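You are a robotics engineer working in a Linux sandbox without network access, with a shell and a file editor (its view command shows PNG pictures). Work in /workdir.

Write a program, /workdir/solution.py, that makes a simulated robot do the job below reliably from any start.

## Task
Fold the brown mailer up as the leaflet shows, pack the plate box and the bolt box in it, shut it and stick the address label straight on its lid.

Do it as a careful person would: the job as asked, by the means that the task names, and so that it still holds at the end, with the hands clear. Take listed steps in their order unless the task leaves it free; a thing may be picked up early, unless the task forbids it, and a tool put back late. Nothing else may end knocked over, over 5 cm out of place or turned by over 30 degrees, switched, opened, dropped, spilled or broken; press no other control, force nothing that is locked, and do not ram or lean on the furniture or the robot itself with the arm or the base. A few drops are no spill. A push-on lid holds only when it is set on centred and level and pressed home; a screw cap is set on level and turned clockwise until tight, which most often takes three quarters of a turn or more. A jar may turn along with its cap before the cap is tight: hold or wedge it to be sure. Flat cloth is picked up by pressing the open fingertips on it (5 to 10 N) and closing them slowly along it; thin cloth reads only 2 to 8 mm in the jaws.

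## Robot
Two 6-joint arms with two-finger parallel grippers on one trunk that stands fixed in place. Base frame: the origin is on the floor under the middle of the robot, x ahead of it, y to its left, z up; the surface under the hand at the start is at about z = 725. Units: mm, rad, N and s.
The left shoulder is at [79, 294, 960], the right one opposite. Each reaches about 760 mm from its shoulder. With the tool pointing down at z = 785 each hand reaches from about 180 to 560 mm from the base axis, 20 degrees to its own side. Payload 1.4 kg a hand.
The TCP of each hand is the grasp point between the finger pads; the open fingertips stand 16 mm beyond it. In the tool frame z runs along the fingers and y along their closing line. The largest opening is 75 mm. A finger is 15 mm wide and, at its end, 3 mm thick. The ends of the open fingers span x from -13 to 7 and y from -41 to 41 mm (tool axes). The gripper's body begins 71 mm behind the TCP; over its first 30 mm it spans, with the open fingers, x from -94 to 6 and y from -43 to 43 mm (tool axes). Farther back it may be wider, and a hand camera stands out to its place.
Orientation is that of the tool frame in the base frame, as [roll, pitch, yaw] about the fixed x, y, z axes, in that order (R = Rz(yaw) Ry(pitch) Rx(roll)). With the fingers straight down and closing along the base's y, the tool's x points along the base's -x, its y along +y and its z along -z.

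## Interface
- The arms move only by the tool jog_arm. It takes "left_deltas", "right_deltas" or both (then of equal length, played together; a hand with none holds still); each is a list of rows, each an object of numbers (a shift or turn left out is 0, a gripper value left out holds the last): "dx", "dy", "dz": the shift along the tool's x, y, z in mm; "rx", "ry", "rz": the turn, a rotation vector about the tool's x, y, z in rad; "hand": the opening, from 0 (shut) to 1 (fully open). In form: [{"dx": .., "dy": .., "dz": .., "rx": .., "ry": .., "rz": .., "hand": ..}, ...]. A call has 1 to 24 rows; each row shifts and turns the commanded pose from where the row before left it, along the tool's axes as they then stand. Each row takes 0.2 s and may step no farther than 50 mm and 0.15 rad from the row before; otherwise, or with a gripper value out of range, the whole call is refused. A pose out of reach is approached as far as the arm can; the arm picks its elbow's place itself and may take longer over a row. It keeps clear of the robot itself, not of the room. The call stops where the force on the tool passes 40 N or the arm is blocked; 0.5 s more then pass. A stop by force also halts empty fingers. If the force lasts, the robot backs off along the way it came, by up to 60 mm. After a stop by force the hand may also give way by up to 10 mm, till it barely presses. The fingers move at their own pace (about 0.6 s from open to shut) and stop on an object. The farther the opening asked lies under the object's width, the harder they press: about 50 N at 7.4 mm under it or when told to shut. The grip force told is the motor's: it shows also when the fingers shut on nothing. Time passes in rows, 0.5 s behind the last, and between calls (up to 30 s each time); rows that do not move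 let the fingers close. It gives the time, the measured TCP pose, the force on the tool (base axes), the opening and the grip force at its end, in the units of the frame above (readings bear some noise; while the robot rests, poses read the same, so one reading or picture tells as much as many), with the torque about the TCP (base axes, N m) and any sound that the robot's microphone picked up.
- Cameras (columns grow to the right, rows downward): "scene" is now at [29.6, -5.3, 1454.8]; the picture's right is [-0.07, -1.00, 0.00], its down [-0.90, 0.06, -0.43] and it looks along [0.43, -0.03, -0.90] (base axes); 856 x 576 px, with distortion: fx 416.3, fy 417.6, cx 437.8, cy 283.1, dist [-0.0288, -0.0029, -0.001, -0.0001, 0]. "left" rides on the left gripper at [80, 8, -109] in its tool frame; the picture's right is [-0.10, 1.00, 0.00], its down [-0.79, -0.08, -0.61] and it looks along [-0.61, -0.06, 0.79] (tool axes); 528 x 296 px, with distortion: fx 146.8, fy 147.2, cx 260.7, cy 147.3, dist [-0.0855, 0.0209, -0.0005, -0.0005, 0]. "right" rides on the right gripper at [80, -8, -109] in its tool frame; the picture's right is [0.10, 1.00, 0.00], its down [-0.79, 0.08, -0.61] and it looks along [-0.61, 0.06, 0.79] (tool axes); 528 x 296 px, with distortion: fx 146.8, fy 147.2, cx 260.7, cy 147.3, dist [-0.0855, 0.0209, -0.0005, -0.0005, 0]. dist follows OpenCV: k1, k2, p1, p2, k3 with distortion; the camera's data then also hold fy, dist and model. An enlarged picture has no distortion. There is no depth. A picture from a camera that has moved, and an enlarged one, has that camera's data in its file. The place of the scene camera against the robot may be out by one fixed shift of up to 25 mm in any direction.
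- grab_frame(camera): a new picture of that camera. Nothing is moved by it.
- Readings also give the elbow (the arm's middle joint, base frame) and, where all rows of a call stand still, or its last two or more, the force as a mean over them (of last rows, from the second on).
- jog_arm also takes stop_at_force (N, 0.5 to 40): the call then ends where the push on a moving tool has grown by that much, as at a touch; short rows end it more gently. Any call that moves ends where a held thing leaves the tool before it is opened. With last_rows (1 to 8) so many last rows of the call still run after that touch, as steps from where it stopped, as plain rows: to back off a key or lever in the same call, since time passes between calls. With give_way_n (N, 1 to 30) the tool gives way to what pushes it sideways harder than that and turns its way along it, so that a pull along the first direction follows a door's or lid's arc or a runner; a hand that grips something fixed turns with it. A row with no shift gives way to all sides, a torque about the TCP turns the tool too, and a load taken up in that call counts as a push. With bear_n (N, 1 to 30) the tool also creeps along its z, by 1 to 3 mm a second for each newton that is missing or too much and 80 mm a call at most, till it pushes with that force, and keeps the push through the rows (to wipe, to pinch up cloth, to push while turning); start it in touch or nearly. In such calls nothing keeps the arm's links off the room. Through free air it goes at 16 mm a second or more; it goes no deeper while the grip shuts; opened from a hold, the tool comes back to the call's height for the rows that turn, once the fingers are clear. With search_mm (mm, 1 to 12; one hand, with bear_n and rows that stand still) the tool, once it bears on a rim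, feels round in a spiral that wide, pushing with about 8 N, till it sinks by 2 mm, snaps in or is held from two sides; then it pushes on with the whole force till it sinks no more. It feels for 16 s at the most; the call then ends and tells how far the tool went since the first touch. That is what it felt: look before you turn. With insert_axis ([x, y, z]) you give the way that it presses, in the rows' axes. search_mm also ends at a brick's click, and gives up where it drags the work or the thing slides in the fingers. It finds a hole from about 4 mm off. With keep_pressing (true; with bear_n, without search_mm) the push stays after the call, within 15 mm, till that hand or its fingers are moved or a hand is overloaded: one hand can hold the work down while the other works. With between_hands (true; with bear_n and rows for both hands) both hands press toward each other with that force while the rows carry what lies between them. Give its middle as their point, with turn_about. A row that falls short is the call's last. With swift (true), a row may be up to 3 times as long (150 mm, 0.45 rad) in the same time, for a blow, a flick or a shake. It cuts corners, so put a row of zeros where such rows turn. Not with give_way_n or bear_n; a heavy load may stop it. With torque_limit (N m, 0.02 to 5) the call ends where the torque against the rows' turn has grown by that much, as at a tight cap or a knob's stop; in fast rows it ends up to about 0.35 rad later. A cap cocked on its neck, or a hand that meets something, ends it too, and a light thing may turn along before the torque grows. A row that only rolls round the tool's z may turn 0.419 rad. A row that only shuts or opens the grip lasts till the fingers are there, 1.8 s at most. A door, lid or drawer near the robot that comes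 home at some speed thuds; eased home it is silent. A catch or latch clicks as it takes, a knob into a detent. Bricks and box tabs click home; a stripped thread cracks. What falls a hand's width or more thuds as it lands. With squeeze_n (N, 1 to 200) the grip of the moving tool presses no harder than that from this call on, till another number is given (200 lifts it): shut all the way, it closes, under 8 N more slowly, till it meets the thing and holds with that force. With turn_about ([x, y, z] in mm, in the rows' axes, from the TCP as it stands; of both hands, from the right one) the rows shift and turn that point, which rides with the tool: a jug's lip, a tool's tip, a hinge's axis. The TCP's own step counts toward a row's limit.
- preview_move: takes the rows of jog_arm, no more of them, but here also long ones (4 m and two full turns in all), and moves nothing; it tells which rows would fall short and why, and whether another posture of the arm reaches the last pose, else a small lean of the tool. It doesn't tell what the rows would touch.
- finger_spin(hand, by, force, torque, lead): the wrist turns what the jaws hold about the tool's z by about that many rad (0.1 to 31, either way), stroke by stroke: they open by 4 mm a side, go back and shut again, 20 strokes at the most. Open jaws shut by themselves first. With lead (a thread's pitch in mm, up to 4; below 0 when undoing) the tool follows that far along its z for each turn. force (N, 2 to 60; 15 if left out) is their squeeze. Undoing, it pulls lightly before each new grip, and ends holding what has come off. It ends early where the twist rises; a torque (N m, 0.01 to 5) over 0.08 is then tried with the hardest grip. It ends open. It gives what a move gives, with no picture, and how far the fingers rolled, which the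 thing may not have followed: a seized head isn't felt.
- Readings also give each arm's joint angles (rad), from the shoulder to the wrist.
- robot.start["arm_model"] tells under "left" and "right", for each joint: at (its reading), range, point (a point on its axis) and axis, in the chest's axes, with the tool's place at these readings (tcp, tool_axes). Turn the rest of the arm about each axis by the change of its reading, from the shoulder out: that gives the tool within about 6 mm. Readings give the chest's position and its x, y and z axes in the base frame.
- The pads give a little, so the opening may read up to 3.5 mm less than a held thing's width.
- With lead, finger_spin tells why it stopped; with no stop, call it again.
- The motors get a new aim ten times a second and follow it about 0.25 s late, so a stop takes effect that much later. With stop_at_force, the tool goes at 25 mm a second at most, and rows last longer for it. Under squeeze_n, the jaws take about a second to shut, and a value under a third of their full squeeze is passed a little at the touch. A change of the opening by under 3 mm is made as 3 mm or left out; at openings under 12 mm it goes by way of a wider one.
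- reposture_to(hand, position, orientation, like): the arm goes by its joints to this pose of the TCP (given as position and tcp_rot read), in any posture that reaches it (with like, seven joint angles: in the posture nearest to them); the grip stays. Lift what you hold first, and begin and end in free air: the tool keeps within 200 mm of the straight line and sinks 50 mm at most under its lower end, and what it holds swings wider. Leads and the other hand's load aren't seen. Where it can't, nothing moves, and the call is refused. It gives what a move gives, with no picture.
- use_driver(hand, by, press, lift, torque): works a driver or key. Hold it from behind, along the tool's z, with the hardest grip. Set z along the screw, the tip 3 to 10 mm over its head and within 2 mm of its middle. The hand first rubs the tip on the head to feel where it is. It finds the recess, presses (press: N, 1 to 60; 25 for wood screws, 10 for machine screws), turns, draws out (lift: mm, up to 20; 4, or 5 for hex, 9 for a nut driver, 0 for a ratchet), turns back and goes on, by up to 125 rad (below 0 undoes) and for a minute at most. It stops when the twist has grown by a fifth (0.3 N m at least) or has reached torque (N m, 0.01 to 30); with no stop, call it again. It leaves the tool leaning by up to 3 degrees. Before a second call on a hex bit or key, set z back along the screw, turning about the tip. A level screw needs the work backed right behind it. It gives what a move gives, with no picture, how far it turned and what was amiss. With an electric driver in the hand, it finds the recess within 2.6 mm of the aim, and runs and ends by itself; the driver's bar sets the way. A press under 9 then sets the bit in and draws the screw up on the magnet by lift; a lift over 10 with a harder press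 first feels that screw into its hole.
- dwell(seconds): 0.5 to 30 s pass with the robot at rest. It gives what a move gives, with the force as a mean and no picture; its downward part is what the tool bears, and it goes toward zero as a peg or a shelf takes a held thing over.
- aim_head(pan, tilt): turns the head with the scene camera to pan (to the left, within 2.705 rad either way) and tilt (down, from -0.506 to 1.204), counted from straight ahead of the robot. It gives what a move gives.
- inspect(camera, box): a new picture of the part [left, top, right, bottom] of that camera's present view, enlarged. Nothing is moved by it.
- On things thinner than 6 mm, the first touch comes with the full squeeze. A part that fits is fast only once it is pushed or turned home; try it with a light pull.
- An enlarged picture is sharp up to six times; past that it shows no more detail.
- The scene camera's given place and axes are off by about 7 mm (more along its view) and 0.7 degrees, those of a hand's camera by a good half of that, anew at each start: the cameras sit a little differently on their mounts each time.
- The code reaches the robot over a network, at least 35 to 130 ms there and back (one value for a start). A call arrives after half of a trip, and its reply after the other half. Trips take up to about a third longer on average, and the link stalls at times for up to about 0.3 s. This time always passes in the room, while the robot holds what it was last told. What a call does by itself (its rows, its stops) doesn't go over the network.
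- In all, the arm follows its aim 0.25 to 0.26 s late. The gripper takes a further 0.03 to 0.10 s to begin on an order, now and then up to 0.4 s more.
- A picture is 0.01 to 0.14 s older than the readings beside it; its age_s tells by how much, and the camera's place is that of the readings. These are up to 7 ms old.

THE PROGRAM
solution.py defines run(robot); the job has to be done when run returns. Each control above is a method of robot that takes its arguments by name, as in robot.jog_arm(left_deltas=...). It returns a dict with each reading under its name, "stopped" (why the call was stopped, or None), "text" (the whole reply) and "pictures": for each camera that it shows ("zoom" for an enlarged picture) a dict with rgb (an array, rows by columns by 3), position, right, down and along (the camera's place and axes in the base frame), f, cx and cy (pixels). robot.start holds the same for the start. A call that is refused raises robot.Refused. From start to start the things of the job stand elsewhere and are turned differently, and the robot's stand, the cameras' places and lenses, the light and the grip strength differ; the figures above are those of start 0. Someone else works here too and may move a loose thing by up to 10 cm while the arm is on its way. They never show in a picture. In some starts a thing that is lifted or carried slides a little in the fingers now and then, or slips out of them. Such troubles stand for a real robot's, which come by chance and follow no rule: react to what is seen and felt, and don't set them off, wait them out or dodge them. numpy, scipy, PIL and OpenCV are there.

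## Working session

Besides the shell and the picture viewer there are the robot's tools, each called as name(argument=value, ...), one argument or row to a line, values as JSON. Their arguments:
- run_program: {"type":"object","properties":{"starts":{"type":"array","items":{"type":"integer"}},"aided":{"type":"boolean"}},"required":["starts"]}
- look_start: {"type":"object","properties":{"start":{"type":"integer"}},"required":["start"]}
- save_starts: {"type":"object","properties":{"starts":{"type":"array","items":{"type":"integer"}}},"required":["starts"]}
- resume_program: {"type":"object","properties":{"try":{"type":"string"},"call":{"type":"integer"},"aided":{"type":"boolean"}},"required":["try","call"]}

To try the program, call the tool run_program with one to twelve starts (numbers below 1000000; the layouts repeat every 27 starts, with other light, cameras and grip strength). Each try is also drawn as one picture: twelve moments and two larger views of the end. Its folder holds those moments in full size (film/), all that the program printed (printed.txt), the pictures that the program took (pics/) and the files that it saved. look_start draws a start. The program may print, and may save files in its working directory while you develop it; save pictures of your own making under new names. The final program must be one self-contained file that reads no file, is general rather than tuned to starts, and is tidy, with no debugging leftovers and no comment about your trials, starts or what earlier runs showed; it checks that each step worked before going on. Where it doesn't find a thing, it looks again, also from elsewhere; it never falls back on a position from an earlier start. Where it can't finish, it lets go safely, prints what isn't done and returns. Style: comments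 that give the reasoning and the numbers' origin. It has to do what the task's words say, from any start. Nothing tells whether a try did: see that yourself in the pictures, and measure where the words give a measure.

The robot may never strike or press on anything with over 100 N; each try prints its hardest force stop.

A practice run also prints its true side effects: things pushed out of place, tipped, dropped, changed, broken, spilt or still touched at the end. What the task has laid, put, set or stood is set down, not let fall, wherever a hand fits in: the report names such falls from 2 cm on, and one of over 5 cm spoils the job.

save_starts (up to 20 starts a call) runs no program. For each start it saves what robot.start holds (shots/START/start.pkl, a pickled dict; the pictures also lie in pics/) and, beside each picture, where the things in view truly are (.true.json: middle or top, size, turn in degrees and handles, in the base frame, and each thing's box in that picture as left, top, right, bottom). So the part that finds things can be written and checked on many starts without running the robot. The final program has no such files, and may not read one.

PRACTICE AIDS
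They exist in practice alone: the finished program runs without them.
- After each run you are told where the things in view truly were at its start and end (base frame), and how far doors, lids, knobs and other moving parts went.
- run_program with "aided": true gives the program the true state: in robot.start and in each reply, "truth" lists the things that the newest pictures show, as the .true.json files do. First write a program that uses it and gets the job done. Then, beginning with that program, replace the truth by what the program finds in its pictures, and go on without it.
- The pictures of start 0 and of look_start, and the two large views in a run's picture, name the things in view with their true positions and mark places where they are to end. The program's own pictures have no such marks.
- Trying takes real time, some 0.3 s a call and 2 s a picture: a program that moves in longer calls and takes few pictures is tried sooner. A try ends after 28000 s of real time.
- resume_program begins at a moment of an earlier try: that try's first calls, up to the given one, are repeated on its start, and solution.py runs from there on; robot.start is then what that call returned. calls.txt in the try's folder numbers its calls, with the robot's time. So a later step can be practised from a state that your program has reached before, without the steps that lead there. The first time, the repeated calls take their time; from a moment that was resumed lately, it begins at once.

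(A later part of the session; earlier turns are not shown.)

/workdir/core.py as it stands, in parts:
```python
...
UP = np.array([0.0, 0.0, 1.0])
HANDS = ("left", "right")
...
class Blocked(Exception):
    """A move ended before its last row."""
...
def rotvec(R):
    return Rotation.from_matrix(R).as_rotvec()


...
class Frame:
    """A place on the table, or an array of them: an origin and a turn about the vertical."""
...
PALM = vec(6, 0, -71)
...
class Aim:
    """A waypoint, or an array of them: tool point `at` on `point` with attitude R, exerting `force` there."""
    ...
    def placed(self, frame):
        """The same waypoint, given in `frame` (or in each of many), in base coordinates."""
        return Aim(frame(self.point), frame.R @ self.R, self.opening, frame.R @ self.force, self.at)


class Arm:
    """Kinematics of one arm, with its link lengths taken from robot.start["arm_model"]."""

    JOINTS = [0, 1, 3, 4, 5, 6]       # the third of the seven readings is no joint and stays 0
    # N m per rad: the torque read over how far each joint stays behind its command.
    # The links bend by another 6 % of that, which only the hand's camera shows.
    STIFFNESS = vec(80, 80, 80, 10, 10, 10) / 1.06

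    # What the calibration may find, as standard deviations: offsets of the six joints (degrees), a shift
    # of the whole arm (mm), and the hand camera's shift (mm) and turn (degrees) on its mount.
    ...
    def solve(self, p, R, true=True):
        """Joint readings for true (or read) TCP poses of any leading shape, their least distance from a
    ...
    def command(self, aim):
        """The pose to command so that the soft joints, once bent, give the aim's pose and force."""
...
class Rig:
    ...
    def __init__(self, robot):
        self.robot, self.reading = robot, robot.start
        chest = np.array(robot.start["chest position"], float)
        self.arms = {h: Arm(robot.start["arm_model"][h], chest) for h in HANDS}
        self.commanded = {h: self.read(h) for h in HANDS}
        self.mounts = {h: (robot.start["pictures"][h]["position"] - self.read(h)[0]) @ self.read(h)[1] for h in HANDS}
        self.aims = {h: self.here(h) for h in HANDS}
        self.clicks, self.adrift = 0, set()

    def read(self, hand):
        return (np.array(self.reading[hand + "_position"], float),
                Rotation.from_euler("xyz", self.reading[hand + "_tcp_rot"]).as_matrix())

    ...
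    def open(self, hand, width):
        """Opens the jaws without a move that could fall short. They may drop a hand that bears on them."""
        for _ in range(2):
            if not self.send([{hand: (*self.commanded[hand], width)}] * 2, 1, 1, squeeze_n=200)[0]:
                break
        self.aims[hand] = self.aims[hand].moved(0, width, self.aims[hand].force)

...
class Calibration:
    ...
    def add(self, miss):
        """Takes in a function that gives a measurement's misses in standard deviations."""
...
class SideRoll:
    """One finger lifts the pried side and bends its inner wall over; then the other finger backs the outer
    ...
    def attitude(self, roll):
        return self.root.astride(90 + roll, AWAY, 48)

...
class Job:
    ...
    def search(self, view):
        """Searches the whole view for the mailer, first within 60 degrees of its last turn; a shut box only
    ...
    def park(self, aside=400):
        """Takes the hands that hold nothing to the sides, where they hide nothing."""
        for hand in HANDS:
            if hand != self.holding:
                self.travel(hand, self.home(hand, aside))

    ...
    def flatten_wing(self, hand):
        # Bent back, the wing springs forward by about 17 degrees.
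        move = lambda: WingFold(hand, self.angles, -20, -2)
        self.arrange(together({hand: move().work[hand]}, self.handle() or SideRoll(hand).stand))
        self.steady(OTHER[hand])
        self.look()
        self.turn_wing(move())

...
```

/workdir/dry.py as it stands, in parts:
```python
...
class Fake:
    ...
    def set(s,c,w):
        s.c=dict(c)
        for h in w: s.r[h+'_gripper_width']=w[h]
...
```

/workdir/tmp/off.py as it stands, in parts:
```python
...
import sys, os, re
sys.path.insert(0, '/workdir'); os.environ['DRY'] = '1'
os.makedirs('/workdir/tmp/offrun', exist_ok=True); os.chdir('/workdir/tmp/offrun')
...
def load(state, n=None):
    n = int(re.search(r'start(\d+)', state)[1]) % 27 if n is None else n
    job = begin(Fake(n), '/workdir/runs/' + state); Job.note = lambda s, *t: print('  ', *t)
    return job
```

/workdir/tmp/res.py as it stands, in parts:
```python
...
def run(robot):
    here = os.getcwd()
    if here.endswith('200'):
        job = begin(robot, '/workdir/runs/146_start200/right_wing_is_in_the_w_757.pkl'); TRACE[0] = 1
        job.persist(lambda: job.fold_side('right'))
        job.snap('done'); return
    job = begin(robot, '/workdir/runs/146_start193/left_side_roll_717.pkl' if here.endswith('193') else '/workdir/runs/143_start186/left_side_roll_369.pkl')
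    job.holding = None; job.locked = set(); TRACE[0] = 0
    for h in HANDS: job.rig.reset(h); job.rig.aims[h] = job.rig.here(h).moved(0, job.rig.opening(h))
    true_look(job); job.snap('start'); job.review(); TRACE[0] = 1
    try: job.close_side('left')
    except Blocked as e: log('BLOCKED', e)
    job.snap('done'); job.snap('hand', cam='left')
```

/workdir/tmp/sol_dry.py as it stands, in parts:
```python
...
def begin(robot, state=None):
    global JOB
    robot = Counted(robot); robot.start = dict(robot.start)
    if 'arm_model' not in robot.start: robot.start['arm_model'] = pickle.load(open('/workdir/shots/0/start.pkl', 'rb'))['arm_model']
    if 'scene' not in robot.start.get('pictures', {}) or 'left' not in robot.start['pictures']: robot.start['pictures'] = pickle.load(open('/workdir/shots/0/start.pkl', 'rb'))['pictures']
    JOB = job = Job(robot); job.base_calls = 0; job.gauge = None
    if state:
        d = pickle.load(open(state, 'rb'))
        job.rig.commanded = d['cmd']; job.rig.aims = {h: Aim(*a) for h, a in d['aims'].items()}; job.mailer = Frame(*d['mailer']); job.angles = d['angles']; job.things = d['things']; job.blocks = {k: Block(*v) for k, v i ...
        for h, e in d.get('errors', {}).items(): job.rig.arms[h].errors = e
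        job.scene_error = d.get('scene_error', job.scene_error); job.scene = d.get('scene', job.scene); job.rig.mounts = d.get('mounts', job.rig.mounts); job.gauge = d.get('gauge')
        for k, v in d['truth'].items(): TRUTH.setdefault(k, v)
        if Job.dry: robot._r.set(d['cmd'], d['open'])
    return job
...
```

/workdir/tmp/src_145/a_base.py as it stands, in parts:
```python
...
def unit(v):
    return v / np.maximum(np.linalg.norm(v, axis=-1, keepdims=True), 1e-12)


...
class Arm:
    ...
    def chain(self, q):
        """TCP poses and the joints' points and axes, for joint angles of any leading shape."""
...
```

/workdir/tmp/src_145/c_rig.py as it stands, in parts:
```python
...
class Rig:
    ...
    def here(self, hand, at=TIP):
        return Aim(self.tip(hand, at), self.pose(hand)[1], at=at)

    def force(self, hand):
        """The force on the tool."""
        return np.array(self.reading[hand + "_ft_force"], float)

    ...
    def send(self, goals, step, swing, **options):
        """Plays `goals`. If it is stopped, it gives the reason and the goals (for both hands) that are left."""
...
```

```bash
cd /workdir; cat tmp/off.py | head -30; grep -n "def command" -A22 src/a_base.py; cat > tmp/latchstat.py <<'EOF'
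import re, glob, sys, os
sys.path.insert(0,'/workdir')
import numpy as np, pickle
import core
from core import *
st = pickle.load(open('/workdir/shots/0/start.pkl','rb'))
arms = {h: Arm(st['arm_model'][h], np.array(st['chest position'])) for h in HANDS}
rows=[]
for f in sorted(glob.glob('runs/13[89]_*/verbose.txt')+glob.glob('runs/14*/verbose.txt')):
    place=None; cur=None
    for l in open(f):
        m=re.search(r'arranged \[ ?(-?\d+) +(-?\d+)\] (-?\d+)',l)
        if m: place=tuple(map(float,m.groups()))
        m=re.search(r'latch_side:\d+ (l|r) e',l)
        if m and cur is None and place:
            cur=dict(run=f.split('/')[1],place=place,n=0,blocked=0,hand=None,click=False,hs=set())
        if cur is not None:
            if m:
                cur['n']+=1
                for h,w in re.findall(r'(l|r) e\[[^\]]*\] F\[[^\]]*\] w(\d+)/(\d+)'.replace('/(\\d+)','/\\d+'),l):
                    pass
                if cur['hand'] is None:
                    ws=re.findall(r'(l|r) e\[[^\]]*\] F\[[^\]]*\] w(\d+)/(\d+)',l); cur['hand']=max(ws,key=lambda w:(13<=int(w[1])<40, int(w[2])))[0]
            if 'arm was blocked' in l: cur['blocked']+=1
            if 'click' in l and 'heard' in l: cur['click']=True
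            if l.startswith('==') or 'BLOCKED' in l or 'travel' in l or 'END' in l:
                rows.append(cur); cur=None
out=[]
for r in rows:
    h='left' if r['hand']=='l' else 'right'; M=Frame([*r['place'][:2],725.],r['place'][2]); mv=SideRoll(h)
    a=Aim(mv.palm,mv.attitude(22),0,-20*UP,PALM).placed(M); p,R=arms[h].command(a)
    q=arms[h].solve(a.tcp,a.R)[0]; q2=arms[h].solve(p,R)[0]
    out.append((np.linalg.norm(p-a.tcp),f"{r['run']:14s} {h[0]} {r['place']} n{r['n']:3d} blk{r['blocked']:3d} {'ok' if r['click'] else 'NO'} lag {np.linalg.norm(p-a.tcp):.0f} {np.degrees(np.linalg.norm(rotvec(R@a.R.T))):.0f} dq{np.degrees(q2-q).round().astype(int)} q5 {np.degrees(q[3]):.0f}"))
for o in sorted(out): print(o[1])
EOF
python3 tmp/latchstat.py | awk '{$1=substr($1,1,3) substr($1,10)}1' | cut -c1-110
```

```text
"""offline harness: from off import *; job = load(state_pkl)"""
import sys, os, re
sys.path.insert(0, '/workdir'); os.environ['DRY'] = '1'
os.makedirs('/workdir/tmp/offrun', exist_ok=True); os.chdir('/workdir/tmp/offrun')
src = open('/workdir/dry.py').read().split("D='/workdir")[0]
exec(src)
import glob as _g
exec(compile(''.join(open(f).read() for f in sorted(_g.glob('/workdir/' + os.environ.get('SRC', 'src') + '/[a-y]_*.py'))) + open('/workdir/devlayer.py').read(), 'core', 'exec'))
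def load(state, n=None):
    n = int(re.search(r'start(\d+)', state)[1]) % 27 if n is None else n
    job = begin(Fake(n), '/workdir/runs/' + state); Job.note = lambda s, *t: print('  ', *t)
    return job
242:    def command(self, aim):
243-        """The pose to command so that the soft joints, once bent, give the aim's pose and force."""
244-        q = self.solve(aim.tcp, aim.R)[0]
245-        p0, R0, pts, axs = self.chain(q + np.radians(self.errors[:6]))
246-        levers = np.cross(axs, (aim.point - self.errors[6:9])[..., None, :] - pts)
247-        p1, R1 = self.chain(q + (levers * aim.force[..., None, :]).sum(-1) / 1000 / self.STIFFNESS)[:2]
248-        return aim.tcp + p1 - p0 - self.errors[6:9], R1 @ np.swapaxes(R0, -1, -2) @ aim.R
249-
250-
251-def hand_balls(opening):
252-    """Balls (x, y, z, radius; tool frame) that fill fingers, slide, motor and camera."""
253-    finger = [(1, 1, 13, 3), (-4, 3, 0, 6), (-2, 4, -15, 7), (-20, 4, -12, 6), (-2, 7, -32, 9),
254-              (-22, 7, -32, 9), (-42, 6, -32, 8)]
255-    balls = [(x, s * (opening / 2 + y), z, r) for x, y, z, r in finger for s in (-1, 1)]
256-    balls += [(x, s * (opening / 2 + 10), -58, 13) for x in (-6, -32, -58, -85) for s in (-1, 1)]
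257-    balls += [(x, y, -86, 20) for x in (-12, -44, -76) for y in (-26, 0, 26)]
258-    balls += [(-44, 0, -120, 34), (-44, 0, -166, 40), (10, 0, -127, 9), (35, 0, -127, 9),
259-              (60, 0, -127, 9), (86, 0, -126, 22)]
260-    return np.array(balls, float)
261-
262-
263-LINKS = 11       # so many of an arm's balls, the last, fill the wrist's motor and the links
264-
146193 l (436.0, 123.0, 290.0) n 4 blk 0 NO lag 64 11 dq[ 0 4 2 4 -6 2] q5 -14
138127 r (431.0, -66.0, -105.0) n 3 blk 0 NO lag 66 11 dq[ 0 5 2 4 -6 2] q5 -8
138127 r (431.0, -66.0, -105.0) n 12 blk 0 ok lag 66 11 dq[ 0 5 2 4 -6 2] q5 -8
146166 l (474.0, 71.0, 294.0) n 3 blk 0 NO lag 68 10 dq[ 0 5 3 2 -6 2] q5 7
146166 l (474.0, 71.0, 294.0) n 36 blk 9 ok lag 68 10 dq[ 0 5 3 2 -6 2] q5 7
139139 l (477.0, 65.0, 294.0) n 3 blk 0 NO lag 68 10 dq[ 0 5 3 2 -6 2] q5 8
139139 l (477.0, 65.0, 294.0) n 22 blk 1 ok lag 68 10 dq[ 0 5 3 2 -6 2] q5 8
138131 l (424.0, 60.0, -79.0) n 3 blk 0 NO lag 69 12 dq[ 0 5 3 4 -6 2] q5 -12
138131 l (424.0, 60.0, -79.0) n 27 blk 0 ok lag 69 12 dq[ 0 5 3 4 -6 2] q5 -12
143166 l (477.0, 74.0, 293.0) n 3 blk 0 NO lag 70 11 dq[ 0 5 3 2 -6 2] q5 4
143166 l (477.0, 74.0, 293.0) n 31 blk 8 ok lag 70 11 dq[ 0 5 3 2 -6 2] q5 4
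143168 l (438.0, 18.0, -76.0) n 3 blk 0 NO lag 70 11 dq[ 0 5 3 2 -6 2] q5 3
143168 l (438.0, 18.0, -76.0) n 27 blk 1 ok lag 70 11 dq[ 0 5 3 2 -6 2] q5 3
147193 l (477.0, 68.0, -68.0) n 3 blk 0 NO lag 71 11 dq[ 0 5 3 2 -6 2] q5 4
147193 l (477.0, 68.0, -68.0) n 42 blk 15 ok lag 71 11 dq[ 0 5 3 2 -6 2] q5 4
146192 r (428.0, 56.0, 255.0) n 3 blk 0 NO lag 71 9 dq[ 0 6 3 0 -6 2] q5 24
146192 r (428.0, 56.0, 255.0) n 15 blk 0 ok lag 71 9 dq[ 0 6 3 0 -6 2] q5 24
143186 l (397.0, 61.0, -86.0) n 3 blk 0 NO lag 71 13 dq[ 0 5 2 6 -5 2] q5 -22
143186 l (397.0, 61.0, -86.0) n 33 blk 1 ok lag 71 13 dq[ 0 5 2 6 -5 2] q5 -22
143189 r (470.0, -4.0, -111.0) n 3 blk 0 NO lag 71 10 dq[ 0 6 3 0 -6 2] q5 19
143189 r (470.0, -4.0, -111.0) n 23 blk 1 ok lag 71 10 dq[ 0 6 3 0 -6 2] q5 19
138113 l (427.0, 50.0, -80.0) n 3 blk 0 NO lag 71 12 dq[ 0 5 3 4 -6 2] q5 -11
138113 l (427.0, 50.0, -80.0) n 32 blk 5 ok lag 71 12 dq[ 0 5 3 4 -6 2] q5 -11
138119 r (432.0, 12.0, -102.0) n 3 blk 0 NO lag 72 11 dq[ 0 5 3 2 -6 2] q5 7
138119 r (432.0, 12.0, -102.0) n 21 blk 0 ok lag 72 11 dq[ 0 5 3 2 -6 2] q5 7
139141 l (442.0, 29.0, -77.0) n 3 blk 0 NO lag 72 11 dq[ 0 5 3 3 -6 2] q5 -2
139141 l (442.0, 29.0, -77.0) n 34 blk 0 ok lag 72 11 dq[ 0 5 3 3 -6 2] q5 -2
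138111 r (425.0, 47.0, 258.0) n 3 blk 0 NO lag 72 10 dq[ 0 6 3 1 -6 2] q5 16
138111 r (425.0, 47.0, 258.0) n 14 blk 0 ok lag 72 10 dq[ 0 6 3 1 -6 2] q5 16
146193 l (471.0, 94.0, 289.0) n 58 blk 3 NO lag 73 12 dq[ 0 5 3 4 -6 2] q5 -7
146165 r (413.0, 36.0, 263.0) n 3 blk 0 NO lag 74 11 dq[ 0 6 3 3 -6 2] q5 5
146165 r (413.0, 36.0, 263.0) n 14 blk 0 ok lag 74 11 dq[ 0 6 3 3 -6 2] q5 5
143139 l (484.0, 73.0, 291.0) n 3 blk 0 NO lag 74 11 dq[ 0 5 3 3 -6 2] q5 2
143139 l (484.0, 73.0, 291.0) n 18 blk 0 ok lag 74 11 dq[ 0 5 3 3 -6 2] q5 2
143187 r (416.0, 68.0, -98.0) n 3 blk 0 NO lag 76 11 dq[ 0 6 3 1 -6 2] q5 14
14378 l (401.0, 72.0, -89.0) n 3 blk 0 NO lag 76 14 dq[ 0 5 2 7 -5 2] q5 -28
14378 l (401.0, 72.0, -89.0) n 24 blk 1 ok lag 76 14 dq[ 0 5 2 7 -5 2] q5 -28
139160 r (420.0, 89.0, -98.0) n 3 blk 0 NO lag 80 11 dq[ 0 6 3 1 -6 2] q5 20
139160 r (420.0, 89.0, -98.0) n 13 blk 1 ok lag 80 11 dq[ 0 6 3 1 -6 2] q5 20
138131 r (411.0, 102.0, -97.0) n 3 blk 0 NO lag 80 10 dq[ 0 6 3 1 -6 2] q5 21
138131 r (411.0, 102.0, -97.0) n 16 blk 0 ok lag 80 10 dq[ 0 6 3 1 -6 2] q5 21
14365 l (422.0, 105.0, -86.0) n 3 blk 0 NO lag 80 14 dq[ 0 5 3 8 -5 2] q5 -30
14365 l (422.0, 105.0, -86.0) n 34 blk 1 ok lag 80 14 dq[ 0 5 3 8 -5 2] q5 -30
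138109 l (419.0, 23.0, -89.0) n 3 blk 0 NO lag 81 14 dq[ 0 5 3 6 -5 2] q5 -17
138109 l (419.0, 23.0, -89.0) n 22 blk 0 ok lag 81 14 dq[ 0 5 3 6 -5 2] q5 -17
138122 l (414.0, 122.0, -88.0) n 3 blk 0 NO lag 82 15 dq[ 0 5 2 8 -4 2] q5 -35
138122 l (414.0, 122.0, -88.0) n 26 blk 0 ok lag 82 15 dq[ 0 5 2 8 -4 2] q5 -35
138119 l (415.0, 84.0, -90.0) n 3 blk 0 NO lag 82 15 dq[ 0 5 3 8 -5 2] q5 -30
138119 l (415.0, 84.0, -90.0) n 27 blk 0 ok lag 82 15 dq[ 0 5 3 8 -5 2] q5 -30
139143 l (424.0, 151.0, -85.0) n 3 blk 0 NO lag 83 15 dq[ 0 5 2 9 -4 2] q5 -37
139143 l (424.0, 151.0, -85.0) n 24 blk 0 ok lag 83 15 dq[ 0 5 2 9 -4 2] q5 -37
139144 r (443.0, 8.0, 265.0) n 3 blk 0 NO lag 84 13 dq[ 0 6 3 5 -6 2] q5 -5
139144 r (443.0, 8.0, 265.0) n 14 blk 0 ok lag 84 13 dq[ 0 6 3 5 -6 2] q5 -5
143191 l (495.0, 25.0, -74.0) n 3 blk 0 NO lag 84 12 dq[ 0 6 3 3 -6 2] q5 5
143191 l (495.0, 25.0, -74.0) n 29 blk 4 ok lag 84 12 dq[ 0 6 3 3 -6 2] q5 5
143188 l (423.0, 132.0, -87.0) n 3 blk 0 NO lag 84 15 dq[ 0 5 3 9 -4 2] q5 -35
143188 l (423.0, 132.0, -87.0) n 28 blk 0 ok lag 84 15 dq[ 0 5 3 9 -4 2] q5 -35
138128 l (428.0, 0.0, -89.0) n 3 blk 0 NO lag 84 14 dq[ 0 5 3 6 -5 2] q5 -12
138128 l (428.0, 0.0, -89.0) n 27 blk 0 ok lag 84 14 dq[ 0 5 3 6 -5 2] q5 -12
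138110 l (489.0, 26.0, -77.0) n 3 blk 0 NO lag 86 13 dq[ 0 6 3 4 -6 2] q5 0
138110 l (489.0, 26.0, -77.0) n 41 blk 3 ok lag 86 13 dq[ 0 6 3 4 -6 2] q5 0
138122 l (384.0, 243.0, -85.0) n 11 blk 0 ok lag 86 17 dq[ 0 4 2 11 -3 2] q5 -53
143190 l (417.0, 61.0, -93.0) n 2 blk 0 NO lag 86 15 dq[ 0 5 3 8 -5 2] q5 -28
143190 l (417.0, 61.0, -93.0) n 21 blk 0 ok lag 86 15 dq[ 0 5 3 8 -5 2] q5 -28
138111 l (379.0, -42.0, 260.0) n 3 blk 0 NO lag 87 14 dq[ 0 5 3 6 -5 2] q5 -17
138111 l (379.0, -42.0, 260.0) n 28 blk 3 ok lag 87 14 dq[ 0 5 3 6 -5 2] q5 -17
139161 l (428.0, 140.0, -88.0) n 3 blk 0 NO lag 87 16 dq[ 0 5 3 9 -4 2] q5 -36
139161 l (428.0, 140.0, -88.0) n 23 blk 1 ok lag 87 16 dq[ 0 5 3 9 -4 2] q5 -36
139156 r (410.0, 170.0, -100.0) n 3 blk 0 NO lag 87 9 dq[ 0 7 3 -2 -6 2] q5 47
139156 r (410.0, 170.0, -100.0) n 16 blk 0 ok lag 87 9 dq[ 0 7 3 -2 -6 2] q5 47
138115 l (463.0, 66.0, -84.0) n 3 blk 0 NO lag 87 15 dq[ 0 5 3 7 -5 2] q5 -18
138115 l (463.0, 66.0, -84.0) n 24 blk 0 ok lag 87 15 dq[ 0 5 3 7 -5 2] q5 -18
138121 l (412.0, 162.0, -90.0) n 2 blk 0 NO lag 88 16 dq[ 0 4 2 10 -4 2] q5 -42
138121 l (412.0, 162.0, -90.0) n 30 blk 2 ok lag 88 16 dq[ 0 4 2 10 -4 2] q5 -42
139148 l (400.0, 168.0, -92.0) n 3 blk 0 NO lag 88 17 dq[ 0 4 2 10 -4 2] q5 -45
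139148 l (400.0, 168.0, -92.0) n 22 blk 5 ok lag 88 17 dq[ 0 4 2 10 -4 2] q5 -45
139160 l (419.0, 18.0, -94.0) n 3 blk 0 NO lag 88 15 dq[ 0 5 3 7 -5 2] q5 -21
139160 l (419.0, 18.0, -94.0) n 23 blk 0 ok lag 88 15 dq[ 0 5 3 7 -5 2] q5 -21
146165 l (396.0, -68.0, 264.0) n 3 blk 0 NO lag 88 14 dq[ 0 6 3 5 -5 2] q5 -7
146165 l (396.0, -68.0, 264.0) n 33 blk 3 ok lag 88 14 dq[ 0 6 3 5 -5 2] q5 -7
143213 l (439.0, 55.0, -90.0) n 3 blk 0 NO lag 88 15 dq[ 0 5 3 7 -5 2] q5 -23
143213 l (439.0, 55.0, -90.0) n 32 blk 2 ok lag 88 15 dq[ 0 5 3 7 -5 2] q5 -23
139156 l (432.0, 58.0, -92.0) n 3 blk 0 NO lag 89 15 dq[ 0 5 3 8 -5 2] q5 -26
139156 l (432.0, 58.0, -92.0) n 34 blk 2 ok lag 89 15 dq[ 0 5 3 8 -5 2] q5 -26
146200 l (424.0, 88.0, -93.0) n 2 blk 0 NO lag 89 16 dq[ 0 5 3 9 -4 2] q5 -32
146200 l (424.0, 88.0, -93.0) n 31 blk 0 ok lag 89 16 dq[ 0 5 3 9 -4 2] q5 -32
138109 l (423.0, 150.0, -90.0) n 14 blk 1 ok lag 89 16 dq[ 0 5 3 10 -4 2] q5 -39
143187 l (409.0, 69.0, -97.0) n 3 blk 0 NO lag 90 16 dq[ 0 5 3 9 -4 2] q5 -33
143187 l (409.0, 69.0, -97.0) n 22 blk 0 ok lag 90 16 dq[ 0 5 3 9 -4 2] q5 -33
139143 r (401.0, 198.0, -101.0) n 3 blk 0 NO lag 90 8 dq[ 0 7 3 -3 -6 2] q5 60
139143 r (401.0, 198.0, -101.0) n 14 blk 0 ok lag 90 8 dq[ 0 7 3 -3 -6 2] q5 60
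146192 l (400.0, -26.0, 261.0) n 3 blk 0 NO lag 91 15 dq[ 0 6 3 7 -5 2] q5 -18
146192 l (400.0, -26.0, 261.0) n 33 blk 2 ok lag 91 15 dq[ 0 6 3 7 -5 2] q5 -18
138128 r (446.0, -9.0, -90.0) n 3 blk 0 NO lag 91 15 dq[ 0 6 3 6 -5 2] q5 -14
138128 r (446.0, -9.0, -90.0) n 13 blk 0 ok lag 91 15 dq[ 0 6 3 6 -5 2] q5 -14
138115 r (425.0, 116.0, -92.0) n 3 blk 0 NO lag 91 12 dq[ 0 7 3 3 -6 2] q5 16
138115 r (425.0, 116.0, -92.0) n 16 blk 0 ok lag 91 12 dq[ 0 7 3 3 -6 2] q5 16
139161 r (393.0, 210.0, -99.0) n 3 blk 0 NO lag 92 9 dq[ 0 7 3 -3 -6 2] q5 60
139161 r (393.0, 210.0, -99.0) n 13 blk 1 ok lag 92 9 dq[ 0 7 3 -3 -6 2] q5 60
143187 l (416.0, 68.0, -98.0) n 16 blk 8 ok lag 93 16 dq[ 0 5 3 9 -4 2] q5 -33
138127 l (392.0, -50.0, -104.0) n 2 blk 0 NO lag 97 16 dq[ 0 6 3 7 -5 2] q5 -19
138127 l (392.0, -50.0, -104.0) n 26 blk 1 ok lag 97 16 dq[ 0 6 3 7 -5 2] q5 -19
139144 l (390.0, -129.0, 261.0) n 3 blk 0 NO lag 97 14 dq[ 0 6 3 5 -6 2] q5 3
139144 l (390.0, -129.0, 261.0) n 26 blk 11 ok lag 97 14 dq[ 0 6 3 5 -6 2] q5 3
14378 r (400.0, 178.0, -89.0) n 3 blk 0 NO lag 97 12 dq[ 0 7 4 2 -6 2] q5 27
14378 r (400.0, 178.0, -89.0) n 26 blk 0 ok lag 97 12 dq[ 0 7 4 2 -6 2] q5 27
143188 r (375.0, 232.0, -93.0) n 3 blk 0 NO lag 98 10 dq[ 0 7 4 -1 -6 2] q5 55
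143188 r (375.0, 232.0, -93.0) n 16 blk 6 ok lag 98 10 dq[ 0 7 4 -1 -6 2] q5 55
143213 r (403.0, 176.0, -89.0) n 3 blk 0 NO lag 98 12 dq[ 0 7 4 2 -6 2] q5 27
143213 r (403.0, 176.0, -89.0) n 17 blk 0 ok lag 98 12 dq[ 0 7 4 2 -6 2] q5 27
138109 r (423.0, 150.0, -90.0) n 3 blk 0 NO lag 98 13 dq[ 0 7 4 2 -6 2] q5 21
143190 r (442.0, 143.0, -93.0) n 3 blk 0 NO lag 98 13 dq[ 0 7 4 2 -6 2] q5 24
143190 r (442.0, 143.0, -93.0) n 13 blk 0 ok lag 98 13 dq[ 0 7 4 2 -6 2] q5 24
143186 r (405.0, 177.0, -88.0) n 3 blk 0 NO lag 100 13 dq[ 0 7 4 2 -6 2] q5 25
143186 r (405.0, 177.0, -88.0) n 17 blk 0 ok lag 100 13 dq[ 0 7 4 2 -6 2] q5 25
139141 r (427.0, 175.0, -87.0) n 3 blk 0 NO lag 107 14 dq[ 0 7 4 3 -6 2] q5 23
139141 r (427.0, 175.0, -87.0) n 14 blk 1 ok lag 107 14 dq[ 0 7 4 3 -6 2] q5 23
143168 r (421.0, 173.0, -85.0) n 3 blk 0 NO lag 107 14 dq[ 0 7 4 4 -6 2] q5 19
143168 r (421.0, 173.0, -85.0) n 24 blk 1 ok lag 107 14 dq[ 0 7 4 4 -6 2] q5 19
146193 l (378.0, 110.0, -118.0) n 40 blk 26 NO lag 108 20 dq[ 0 5 3 12 -2 2] q5 -47
138113 r (442.0, 170.0, -88.0) n 3 blk 0 NO lag 109 14 dq[ 0 7 4 3 -6 2] q5 24
138113 r (442.0, 170.0, -88.0) n 26 blk 0 ok lag 109 14 dq[ 0 7 4 3 -6 2] q5 24
138122 r (384.0, 243.0, -85.0) n 3 blk 0 NO lag 110 13 dq[ 0 8 4 2 -6 2] q5 41
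143189 l (473.0, -17.0, -106.0) n 3 blk 0 NO lag 122 19 dq[ 0 7 4 9 -4 2] q5 -19
143189 l (473.0, -17.0, -106.0) n 36 blk 0 ok lag 122 19 dq[ 0 7 4 9 -4 2] q5 -19
146193 l (406.0, 116.0, -126.0) n 39 blk 28 NO lag 123 22 dq[ 0 6 3 13 -2 2] q5 -41
146166 r (387.0, 264.0, 282.0) n 3 blk 0 NO lag 124 15 dq[ 0 8 4 3 -6 2] q5 37
146166 r (387.0, 264.0, 282.0) n 13 blk 1 ok lag 124 15 dq[ 0 8 4 3 -6 2] q5 37
146193 l (440.0, 113.0, -124.0) n 36 blk 30 NO lag 131 23 dq[ 0 6 3 13 -2 2] q5 -37
139148 r (408.0, 253.0, -73.0) n 3 blk 0 NO lag 134 17 dq[ 0 8 4 5 -5 2] q5 26
139148 r (408.0, 253.0, -73.0) n 12 blk 1 ok lag 134 17 dq[ 0 8 4 5 -5 2] q5 26
143191 r (497.0, 158.0, -78.0) n 3 blk 0 NO lag 137 19 dq[ 0 8 4 7 -5 2] q5 12
143191 r (497.0, 158.0, -78.0) n 18 blk 5 ok lag 137 19 dq[ 0 8 4 7 -5 2] q5 12
138121 r (395.0, 264.0, -69.0) n 3 blk 0 NO lag 139 18 dq[ 0 8 4 6 -5 2] q5 24
138121 r (395.0, 264.0, -69.0) n 23 blk 6 ok lag 139 18 dq[ 0 8 4 6 -5 2] q5 24
138110 r (476.0, 156.0, -72.0) n 3 blk 0 NO lag 139 19 dq[ 0 8 4 8 -5 2] q5 4
138110 r (476.0, 156.0, -72.0) n 12 blk 1 ok lag 139 19 dq[ 0 8 4 8 -5 2] q5 4
143166 r (429.0, 246.0, 295.0) n 3 blk 0 NO lag 151 20 dq[ 0 8 5 8 -5 2] q5 18
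143166 r (429.0, 246.0, 295.0) n 16 blk 0 ok lag 151 20 dq[ 0 8 5 8 -5 2] q5 18
139139 r (428.0, 252.0, -64.0) n 3 blk 0 NO lag 153 20 dq[ 0 9 5 8 -5 2] q5 19
139139 r (428.0, 252.0, -64.0) n 13 blk 0 ok lag 153 20 dq[ 0 9 5 8 -5 2] q5 19
143139 r (431.0, 252.0, 296.0) n 3 blk 0 NO lag 154 20 dq[ 0 9 5 8 -5 2] q5 20
143139 r (431.0, 252.0, 296.0) n 13 blk 0 ok lag 154 20 dq[ 0 9 5 8 -5 2] q5 20
```

```bash
cd /workdir; python3 - <<'EOF'
s=open('tmp/latchstat.py').read().split('out=[]')[0]
s+='''
def lags(h,M,F=22,tau=0.9,roll=18):
    mv=SideRoll(h); a=Aim(mv.palm,mv.attitude(roll),0,-F*UP,PALM).placed(M); arm=arms[h]
    ax=unit(M.R@rotvec(mv.attitude(22)@mv.attitude(0).T))
    q=arm.solve(a.tcp,a.R)[0]; p0,R0,pts,axs=arm.chain(q)
    return np.degrees((np.cross(axs,a.point-pts)@a.force/1000+axs@ax*tau)/arm.STIFFNESS)
out=[]
for r in rows:
    if r['n']<6: continue
    h='left' if r['hand']=='l' else 'right'; M=Frame([*r['place'][:2],725.],r['place'][2]); d=lags(h,M)
    out.append((np.abs(d[3:]).max(),h[0],r['blocked'],r['n'],r['run'][9:],d[3],d[4]))
for hh in 'lr': print(hh,' '.join(f"{o[5]:.0f}/{o[6]:.1f}:{o[2]}" for o in sorted(out) if o[1]==hh))
for h in HANDS:
  print(h)
  for x,y in ((400,60),(475,70),(420,160),(420,-40)):
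    print(x,y,*[f"{yaw}:{np.abs(lags(h,Frame([x,y,725.],yaw))[3:]).max():.1f}" for yaw in range(-120,-55,10)])
'''
open('tmp/latchstat2.py','w').write(s)
EOF
python3 tmp/latchstat2.py; grep -n "^class Aim" -A32 src/a_base.py
```

```text
l 7/-3.1:1 8/-3.1:9 8/-2.9:8 8/-2.9:15 8/-2.9:1 9/-2.7:0 9/-2.6:0 9/-2.6:4 9/-2.3:3 9/-2.3:3 10/-2.2:0 10/-2.2:5 10/-2.1:11 10/-1.9:3 10/-1.7:0 11/-1.6:1 11/-1.6:0 11/-1.4:3 11/-1.3:0 11/-1.2:2 11/-1.1:1 11/-1.1:0 11/-1.0:2 11/-1.0:1 12/-0.9:1 12/-0.8:2 12/-0.8:0 12/-0.8:0 12/2.0:28 12/1.9:30 12/-0.6:0 12/-0.5:0 12/-0.5:0 12/-0.4:0 12/-0.4:0 12/-0.3:1 12/-0.3:8 12/-0.1:0 12/1.4:26 12/-0.0:1 12/0.1:2 12/0.3:5 13/0.7:0
r 4/-4.2:1 4/-4.3:0 5/-4.0:0 5/-3.9:6 6/-3.7:0 7/-3.5:1 7/-3.4:0 7/-3.3:0 7/-3.3:1 8/-3.1:0 8/-3.1:0 8/-3.0:0 8/-3.0:0 8/-3.0:0 8/-2.8:0 8/-2.8:0 9/-2.7:1 9/-2.6:0 9/-2.5:1 9/-2.5:1 9/-2.5:0 10/-2.1:0 10/-1.8:1 11/-1.6:6 11/-1.4:0 11/-1.2:5 12/-0.9:0 12/-0.9:0 12/-0.8:0 12/-0.8:1
left
400 60 -120:12.4 -110:12.5 -100:12.1 -90:11.2 -80:9.5 -70:6.9 -60:4.3
475 70 -120:12.2 -110:12.5 -100:12.4 -90:11.8 -80:10.6 -70:8.6 -60:5.8
420 160 -120:11.7 -110:12.2 -100:12.5 -90:12.4 -80:11.7 -70:10.3 -60:8.0
420 -40 -120:12.5 -110:12.2 -100:11.3 -90:9.8 -80:7.5 -70:4.4 -60:4.7
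right
400 60 -120:4.7 -110:4.3 -100:6.6 -90:9.2 -80:10.9 -70:12.0 -60:12.4
475 70 -120:4.6 -110:5.1 -100:8.0 -90:10.1 -80:11.5 -70:12.2 -60:12.5
420 160 -120:4.7 -110:4.6 -100:5.1 -90:8.0 -80:10.1 -70:11.5 -60:12.2
420 -40 -120:4.3 -110:6.7 -100:9.4 -90:11.1 -80:12.1 -70:12.5 -60:12.4
139:class Aim:
140-    """A waypoint, or an array of them: tool point `at` on `point` with attitude R, exerting `force` there."""
141-
142-    def __init__(self, point, R, opening=None, force=None, at=TIP):
143-        self.point, self.R, self.opening, self.at = np.asarray(point, float), R, opening, at
144-        self.force = np.zeros(3) if force is None else np.asarray(force, float)
145-
146-    @property
147-    def tcp(self):
148-        return self.point - self.R @ self.at
149-
150-    def moved(self, shift, opening=None, force=None):
151-        return Aim(self.point + shift, self.R, self.opening if opening is None else opening, force, self.at)
152-
153-    def placed(self, frame):
154-        """The same waypoint, given in `frame` (or in each of many), in base coordinates."""
155-        return Aim(frame(self.point), frame.R @ self.R, self.opening, frame.R @ self.force, self.at)
156-
157-
158-class Arm:
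159-    """Kinematics of one arm, with its link lengths taken from robot.start["arm_model"]."""
160-
161-    JOINTS = [0, 1, 3, 4, 5, 6]       # the third of the seven readings is no joint and stays 0
162-    # N m per rad: the torque read over how far each joint stays behind its command.
163-    # The links bend by another 6 % of that, which only the hand's camera shows.
164-    STIFFNESS = vec(80, 80, 80, 10, 10, 10) / 1.06
165-
166-    # What the calibration may find, as standard deviations: offsets of the six joints (degrees), a shift
167-    # of the whole arm (mm), and the hand camera's shift (mm) and turn (degrees) on its mount.
168-    SLACK = vec(1, 1, 1, 4, 4, 4, 10, 10, 10, 3, 3, 3, 0.4, 0.4, 0.4)
169-
170-    def __init__(self, model, chest):
171-        self.errors = np.zeros(len(self.SLACK))
```

```bash
cd /workdir; python3 - <<'EOF'
s=open('tmp/latchstat.py').read().split('out=[]')[0]
s=s.replace("        m=re.search(r'latch_side","        m=re.search(r'holder (\\w+) score (-?\\d+) at \\[([^\\]]*)\\] z \\[([^\\]]*)\\] x \\[([^\\]]*)\\]',l)\n        if m: hold=m.groups()\n        m=re.search(r'latch_side",1).replace("hs=set())","hs=set(),hold=hold,first=f not in seen,F=[])").replace("rows=[]","rows=[]; seen=set(); hold=None")
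s=s.replace("cur['click']=True","cur['click']=True; seen.add(f)").replace("if 'arm was blocked' in l: cur['blocked']+=1","if 'arm was blocked' in l: cur['blocked']+=1; cur.setdefault('last',cur.get('prev'))\n            if m: cur['prev']=l")
s+='''
for r in sorted(rows,key=lambda r:r['blocked']):
    if r['n']<6 or not r['first'] or '146_start193' in r['run']: continue
    mm=re.search(r'l e(\\[[^\\]]*\\]) F(\\[[^\\]]*\\]) (w\\S+)',r.get('last') or '')
    print(r['run'][9:],'b',r['blocked'],'sc',r['hold'][1],r['hold'][2].split()[:2],'z',r['hold'][3].replace(' ',','),'x',r['hold'][4].replace(' ',','),*(mm.groups()[1:] if mm else ()))
'''
open('tmp/latchstat3.py','w').write(s)
EOF
python3 tmp/latchstat3.py | tr -d "'" | tr -s ' '
```

```text
109 b 0 sc 12 [88, -10] z -2,0,-10 x 10,-0,-2
115 b 0 sc 12 [88, -10] z -2,0,-10 x 10,-0,-2
119 b 0 sc 15 [88, 0] z -2,0,-10 x 10,-0,-2
122 b 0 sc 15 [88, 0] z -2,0,-10 x 10,-0,-2
128 b 0 sc 11 [88, -9] z -4,0,-9 x 9,-0,-4
131 b 0 sc 11 [88, -9] z -4,0,-9 x 9,-0,-4
141 b 0 sc 14 [88, 0] z -4,0,-9 x -9,0,4
143 b 0 sc 16 [88, 0] z -2,0,-10 x 10,-0,-2
160 b 0 sc 14 [88, 0] z -2,0,-10 x 10,-0,-2
139 b 0 sc -2 [88, -9] z -4,0,-9 x -9,0,4
187 b 0 sc 17 [88, 0] z -2,0,-10 x 10,-0,-2
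188 b 0 sc 12 [88, 0] z -2,0,-10 x 10,-0,-2
189 b 0 sc 18 [88, 0] z -2,0,-10 x 10,-0,-2
190 b 0 sc 14 [88, 0] z -2,0,-10 x 10,-0,-2
200 b 0 sc 18 [88, 0] z -2,0,-10 x 10,-0,-2
127 b 1 sc 17 [88, 0] z -2,0,-10 x 10,-0,-2 [2 -6 18] w22/0
139 b 1 sc -11 [88, -9] z -4,0,-9 x -9,0,4 [-7 -5 20] w12/25
161 b 1 sc 13 [88, 0] z -2,0,-10 x 10,-0,-2 [-3 -0 22] w11/15
168 b 1 sc 14 [88, 0] z -4,0,-9 x -9,0,4 [-7 -6 20] w16/29
186 b 1 sc 14 [88, 0] z -2,0,-10 x 10,-0,-2 [-5 -5 24] w24/31
65 b 1 sc 13 [88, 0] z -2,0,-10 x 10,-0,-2 [-8 -4 18] w18/36
78 b 1 sc 16 [88, 0] z -2,0,-10 x 10,-0,-2 [-5 -8 24] w22/29
121 b 2 sc 17 [88, 0] z -2,0,-10 x 10,-0,-2 [-1 1 22] w12/12
156 b 2 sc 17 [88, 0] z -2,0,-10 x 10,-0,-2 [-8 -5 23] w18/32
213 b 2 sc 15 [88, 0] z -2,0,-10 x 10,-0,-2 [-6 -3 21] w15/27
192 b 2 sc 15 [88, 0] z -2,0,-10 x 10,-0,-2 [-6 -5 22] w19/25
110 b 3 sc 14 [88, 0] z -4,0,-9 x -9,0,4 [-5 -6 22] w16/30
111 b 3 sc 13 [88, 0] z -2,0,-10 x 10,-0,-2 [-6 -5 21] w16/26
165 b 3 sc 12 [88, 0] z -4,0,-9 x -9,0,4 [-6 -5 21] w13/20
191 b 4 sc 13 [88, 0] z -4,0,-9 x -9,0,4 [-5 -5 22] w13/23
113 b 5 sc 11 [88, -9] z -4,0,-9 x 9,-0,-4 [-4 -7 23] w22/30
148 b 5 sc 16 [88, 0] z -2,0,-10 x 10,-0,-2 [2 -7 26] w12/6
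166 b 8 sc -2 [88, -9] z -4,0,-9 x -9,0,4 [-7 -4 21] w20/30
166 b 9 sc -4 [88, -9] z -4,0,-9 x -9,0,4 [-6 -4 22] w18/28
144 b 11 sc 13 [88, 0] z -4,0,-9 x -9,0,4 [-5 -4 23] w12/23
193 b 15 sc -3 [88, -9] z -4,0,-9 x -9,0,4 [-5 -3 22] w15/25
```

```bash
cd /workdir; python3 - <<'EOF'
p='src/c_rig.py'; s=open(p).read()
old='''            for h in HANDS:
                if self.aims[h].force[2] < -10 and (go_on or h != hand):
                    self.send([{h: (*goals[0][h][:2], None)}], 10, swing)
            if not go_on:
                self.aims = {h: self.here(h) for h in HANDS}
                raise Blocked(reason)
'''
new='''            loaded = [h for h in HANDS if self.aims[h].force[2] < -10 and (go_on or h != hand)]
            for h in loaded:
                self.send([{h: (*goals[0][h][:2], None)}], 10, swing)
            if not go_on:
                self.aims.update({h: self.here(h) for h in HANDS if h in paths or h not in loaded})
                raise Blocked(reason)
'''
assert old in s; open(p,'w').write(s.replace(old,new))
EOF
sed -i "s/job = begin(robot, '\/workdir\/runs\/146_start200\/right_wing_is_in_the_w_757.pkl'); TRACE\[0\] = 1/job = begin(robot, '\/workdir\/runs\/146_start200\/right_wing_is_in_the_w_757.pkl'); TRACE[0] = 0/; s/job.persist(lambda: job.fold_side('right'))/job.snap('start'); job.close_side = lambda h: job.locked.add(h) or job.angles.update({}); job.persist(lambda: job.ensure('the right wing is in the way', job.within(-40, 9, 'right wing'), lambda: job.flatten_wing('right'), sweep('right wing', -20, 60), sweep('back', 55, 85, 10), tries=2, needed=False)); job.snap('flat'); del job.close_side; job.close_side('right')/" tmp/res.py; ./build.sh tmp/res.py; sed -n 1,7p tmp/res.py | cut -c1-200; cat > tmp/t_flat.py <<'EOF'
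import sys; sys.path.insert(0,'/workdir/tmp')
from off import *
job = load('146_start200/right_wing_is_in_the_w_757.pkl')
print(job.angles, job.holding, job.locked)
job.flatten_wing('right'); job.park()
EOF
timeout 100 python3 tmp/t_flat.py 2>&1 | tail -12 | cut -c1-250
```

```text
@guarded
def run(robot):
    here = os.getcwd()
    if here.endswith('200'):
        job = begin(robot, '/workdir/runs/146_start200/right_wing_is_in_the_w_757.pkl'); TRACE[0] = 0
        job.snap('start'); job.close_side = lambda h: job.locked.add(h) or job.angles.update({}); job.persist(lambda: job.ensure('the right wing is in the way', job.within(-40, 9, 'right wing'), lambd
        job.snap('done'); return
{'front': 89.0, 'back': 89.0, 'lid': np.float64(-5.252346574939302), 'tuck': np.float64(0.07451557496502118), 'left front ear': 90.0, 'left back ear': 90.0, 'left wing': np.float64(16.793675078477207), 'left outer': 90.0, 'left top': 88.0, 'left inne
   arranged [426.   5.] -104 worth [21.]
   travel right attempt 0 lack 0 ends [-209.  -10.] [ -15. -288.]
   travel right attempt 0 lack 0 ends [ -15. -182.] [-209.  -10.]
```

resume_program(
  try="146_start200",
  call=757,
  aided=true,
)

```text
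start 200: the program ran to its end; ended at 1646 s after 71 calls; force stops 0; side effects: kit box right side is still touched; kit box right inner is still touched; kit box right roll is still touched; picture: runs/148_start200/film.png
truly, at the start (base frame, mm): brown mailer middle [406.0, 119.0, 726.0], turned -75.0 degrees; plate box middle [456.0, 459.0, 735.0], turned -160.0 degrees; brown mailer inside top [410.0, 120.0, 728.0], turned -75.0 degrees; bolt box middle [605.0, 386.0, 734.0], turned 93.0 degrees; address label middle [534.0, -109.0, 800.0], turned -114.0 degrees; brown mailer right front ear middle [350.0, -32.0, 726.0], turned to -0.0 degrees (shut 90.0, open 0.0); brown mailer front wall middle [316.0, 96.0, 726.0], turned to 0.0 degrees (shut 90.0, open 0.0); brown mailer left inner wall middle [353.0, 321.0, 726.0], turned to 0.0 degrees (shut 90.0, open 0.0); brown mailer left wall top middle [362.0, 288.0, 726.0], turned to 0.0 degrees (shut 90.0, open 0.0); brown mailer left front ear middle [284.0, 224.0, 726.0], turned to -0.0 degrees (shut 90.0, open 0.0); brown mailer left outer wall middle [370.0, 255.0, 726.0], turned to 0.0 degrees (shut 90.0, open 0.0); brown mailer right outer wall middle [441.0, -16.0, 726.0], turned to 0.0 degrees (shut 90.0, open 0.0); brown mailer right wall top middle [450.0, -50.0, 726.0], turned to 0.0 degrees (shut 90.0, open 0.0); brown mailer right inner wall middle [458.0, -83.0, 726.0], turned to 0.0 degrees (shut 90.0, open 0.0); brown mailer left back ear middle [461.0, 270.0, 726.0], turned to 0.0 degrees (shut 90.0, open 0.0); brown mailer right back ear middle [528.0, 14.0, 726.0], turned to 0.0 degrees (shut 90.0, open 0.0)
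truly, at the end (base frame, mm): brown mailer middle [434.0, 11.0, 726.0], turned -104.0 degrees; plate box middle [456.0, 459.0, 735.0], turned -160.0 degrees; brown mailer inside top [438.0, 10.0, 728.0], turned -104.0 degrees; bolt box middle [605.0, 386.0, 734.0], turned 93.0 degrees; address label middle [534.0, -109.0, 800.0], turned -114.0 degrees; brown mailer right back ear middle [442.0, -99.0, 757.0], turned to 90.0 degrees (shut 90.0, open 0.0); brown mailer right inner wall middle [409.0, -88.0, 758.0], turned to 89.3 degrees (shut 90.0, open 0.0); brown mailer right outer wall middle [408.0, -94.0, 758.0], turned to 90.4 degrees (shut 90.0, open 0.0); brown mailer right wall top middle [409.0, -90.0, 789.0], turned to 91.2 degrees (shut 90.0, open 0.0); brown mailer right front ear middle [375.0, -83.0, 757.0], turned to 90.0 degrees (shut 90.0, open 0.0); brown mailer right lid wing middle [465.0, -121.0, 850.0], turned to -2.5 degrees (shut 90.0, open 0.0); brown mailer back wall middle [494.0, -4.0, 758.0], turned to 89.3 degrees (shut 90.0, open 0.0); brown mailer front wall middle [374.0, 26.0, 758.0], turned to 89.3 degrees (shut 90.0, open 0.0); brown mailer lid middle [493.0, -4.0, 849.0], turned to 2.1 degrees (shut 90.0, open 0.0); label feeder middle [576.0, -128.0, 762.0], turned -114.0 degrees; brown mailer left inner wall middle [459.0, 109.0, 758.0], turned to 89.2 degrees (shut 90.0, open 0.0)
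truly, parts that move: brown mailer right front ear turns from 90 (shut) to 0 (open) degrees: -0 at the start, -0 to 156.7 on the way, 90 at the end; brown mailer front wall turns from 90 (shut) to 0 (open) degrees: 0 at the start, 0 to 130.8 on the way, 89.3 at the end; brown mailer left inner wall turns from 90 (shut) to 0 (open) degrees: 0 at the start, 0 to 122.8 on the way, 89.2 at the end; brown mailer left wall top turns from 90 (shut) to 0 (open) degrees: 0 at the start, -0.1 to 93.4 on the way, 90.2 at the end; brown mailer left front ear turns from 90 (shut) to 0 (open) degrees: -0 at the start, -0 to 158.6 on the way, 89.5 at the end; brown mailer left outer wall turns from 90 (shut) to 0 (open) degrees: 0 at the start, 0 to 93.8 on the way, 89.6 at the end; brown mailer right outer wall turns from 90 (shut) to 0 (open) degrees: 0 at the start, -1.6 to 90.5 on the way, 90.4 at the end; brown mailer right wall top turns from 90 (shut) to 0 (open) degrees: 0 at the start, -0.2 to 91.2 on the way, 91.2 at the end
```

```bash
cd /workdir; cut -c1-190 runs/148_start200/log.txt | head -40; python3 final.py; cp final.out.py solution.py; wc solution.py; python3 -c "import ast;ast.parse(open('solution.py').read())"; grep -nE "self\.(note|trace|dry|begun|shown|seen_block|snap)|truth|open\(['\"]|pickle|import " solution.py | head -20; python3 -m pyflakes solution.py 2>&1 | head
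```

```text
SNAP 0 1542s start: Lbe=90 Lfe=90 Linner=89 Louter=90 Ltop=92 Lwing=16 Rbe=94 back=88 front=88 | [426.0, 5.0, 730.0] yaw -104 tilt 3
== 1542s right wing is in the w
   arranged [426.   5.] -104 worth [21.]
   look share 0.74 moved [ 0. -0.] 0.0
      true/seen back=88/89 front=88/89 Lbe=90/90 Lfe=90/90 Linner=89/92 Louter=90/90 Ltop=92/88 Lwing=16/17 Rbe=94/90 | err [-0. -0.] 0.0
   travel right attempt 0 lack 0 ends [-209.  -10.] [ -15. -288.]
   travel right attempt 0 lack 0 ends [ -15. -182.] [-209.  -10.]
   look share 0.78 moved [-0.  1.] 0.3
      true/seen | err [-0. -1.] 0.3
SNAP 2 1568s flat: Lbe=90 Lfe=90 Linner=89 Louter=90 Ltop=92 Lwing=16 Rbe=94 back=88 front=88 lid=2 | [427.0, 5.0, 730.0] yaw -104 tilt 3
   arranged [427.   4.] -104 worth [19.]
   travel right attempt 0 lack 0 ends [-209.  -10.] [  -9. -126.]
   look share 0.77 moved [ 0. -0.] -0.0
      true/seen Rinner=17/17 | err [-1. -1.] 0.3
1592s stopped in row 4 (right hand): the held thing left the tool; the commanded pose is now the measured one
1624s heard: click, click
   travel left attempt 0 lack 0 ends [  -1. -238.] [-204.  -10.]
   reset left
SNAP 3 1646s done: Linner=89 Rbe=90 Rfe=90 Rinner=89 Router=90 Rtop=91 Rwing=-2 back=89 front=89 lid=2 | [434.0, 11.0, 726.0] yaw -104 tilt 0
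END real 258s cpu 5s sim 1646s calls 71
attributes never read set()
methods never called set()
2776 lines; 105 over 120, 25 over 140; longest 166
  2775  19838 156361 solution.py
9:import contextlib
10:import itertools
11:import re
12:from collections import namedtuple
14:import cv2
15:import numpy as np
16:from scipy import ndimage
17:from scipy.spatial import cKDTree
18:from scipy.spatial.transform import Rotation
2390:        rig.open("left", held.size[1] + 6)
2674:            self.note_room()
2677:                self.note_room()
python3.13: No module named pyflakes
```

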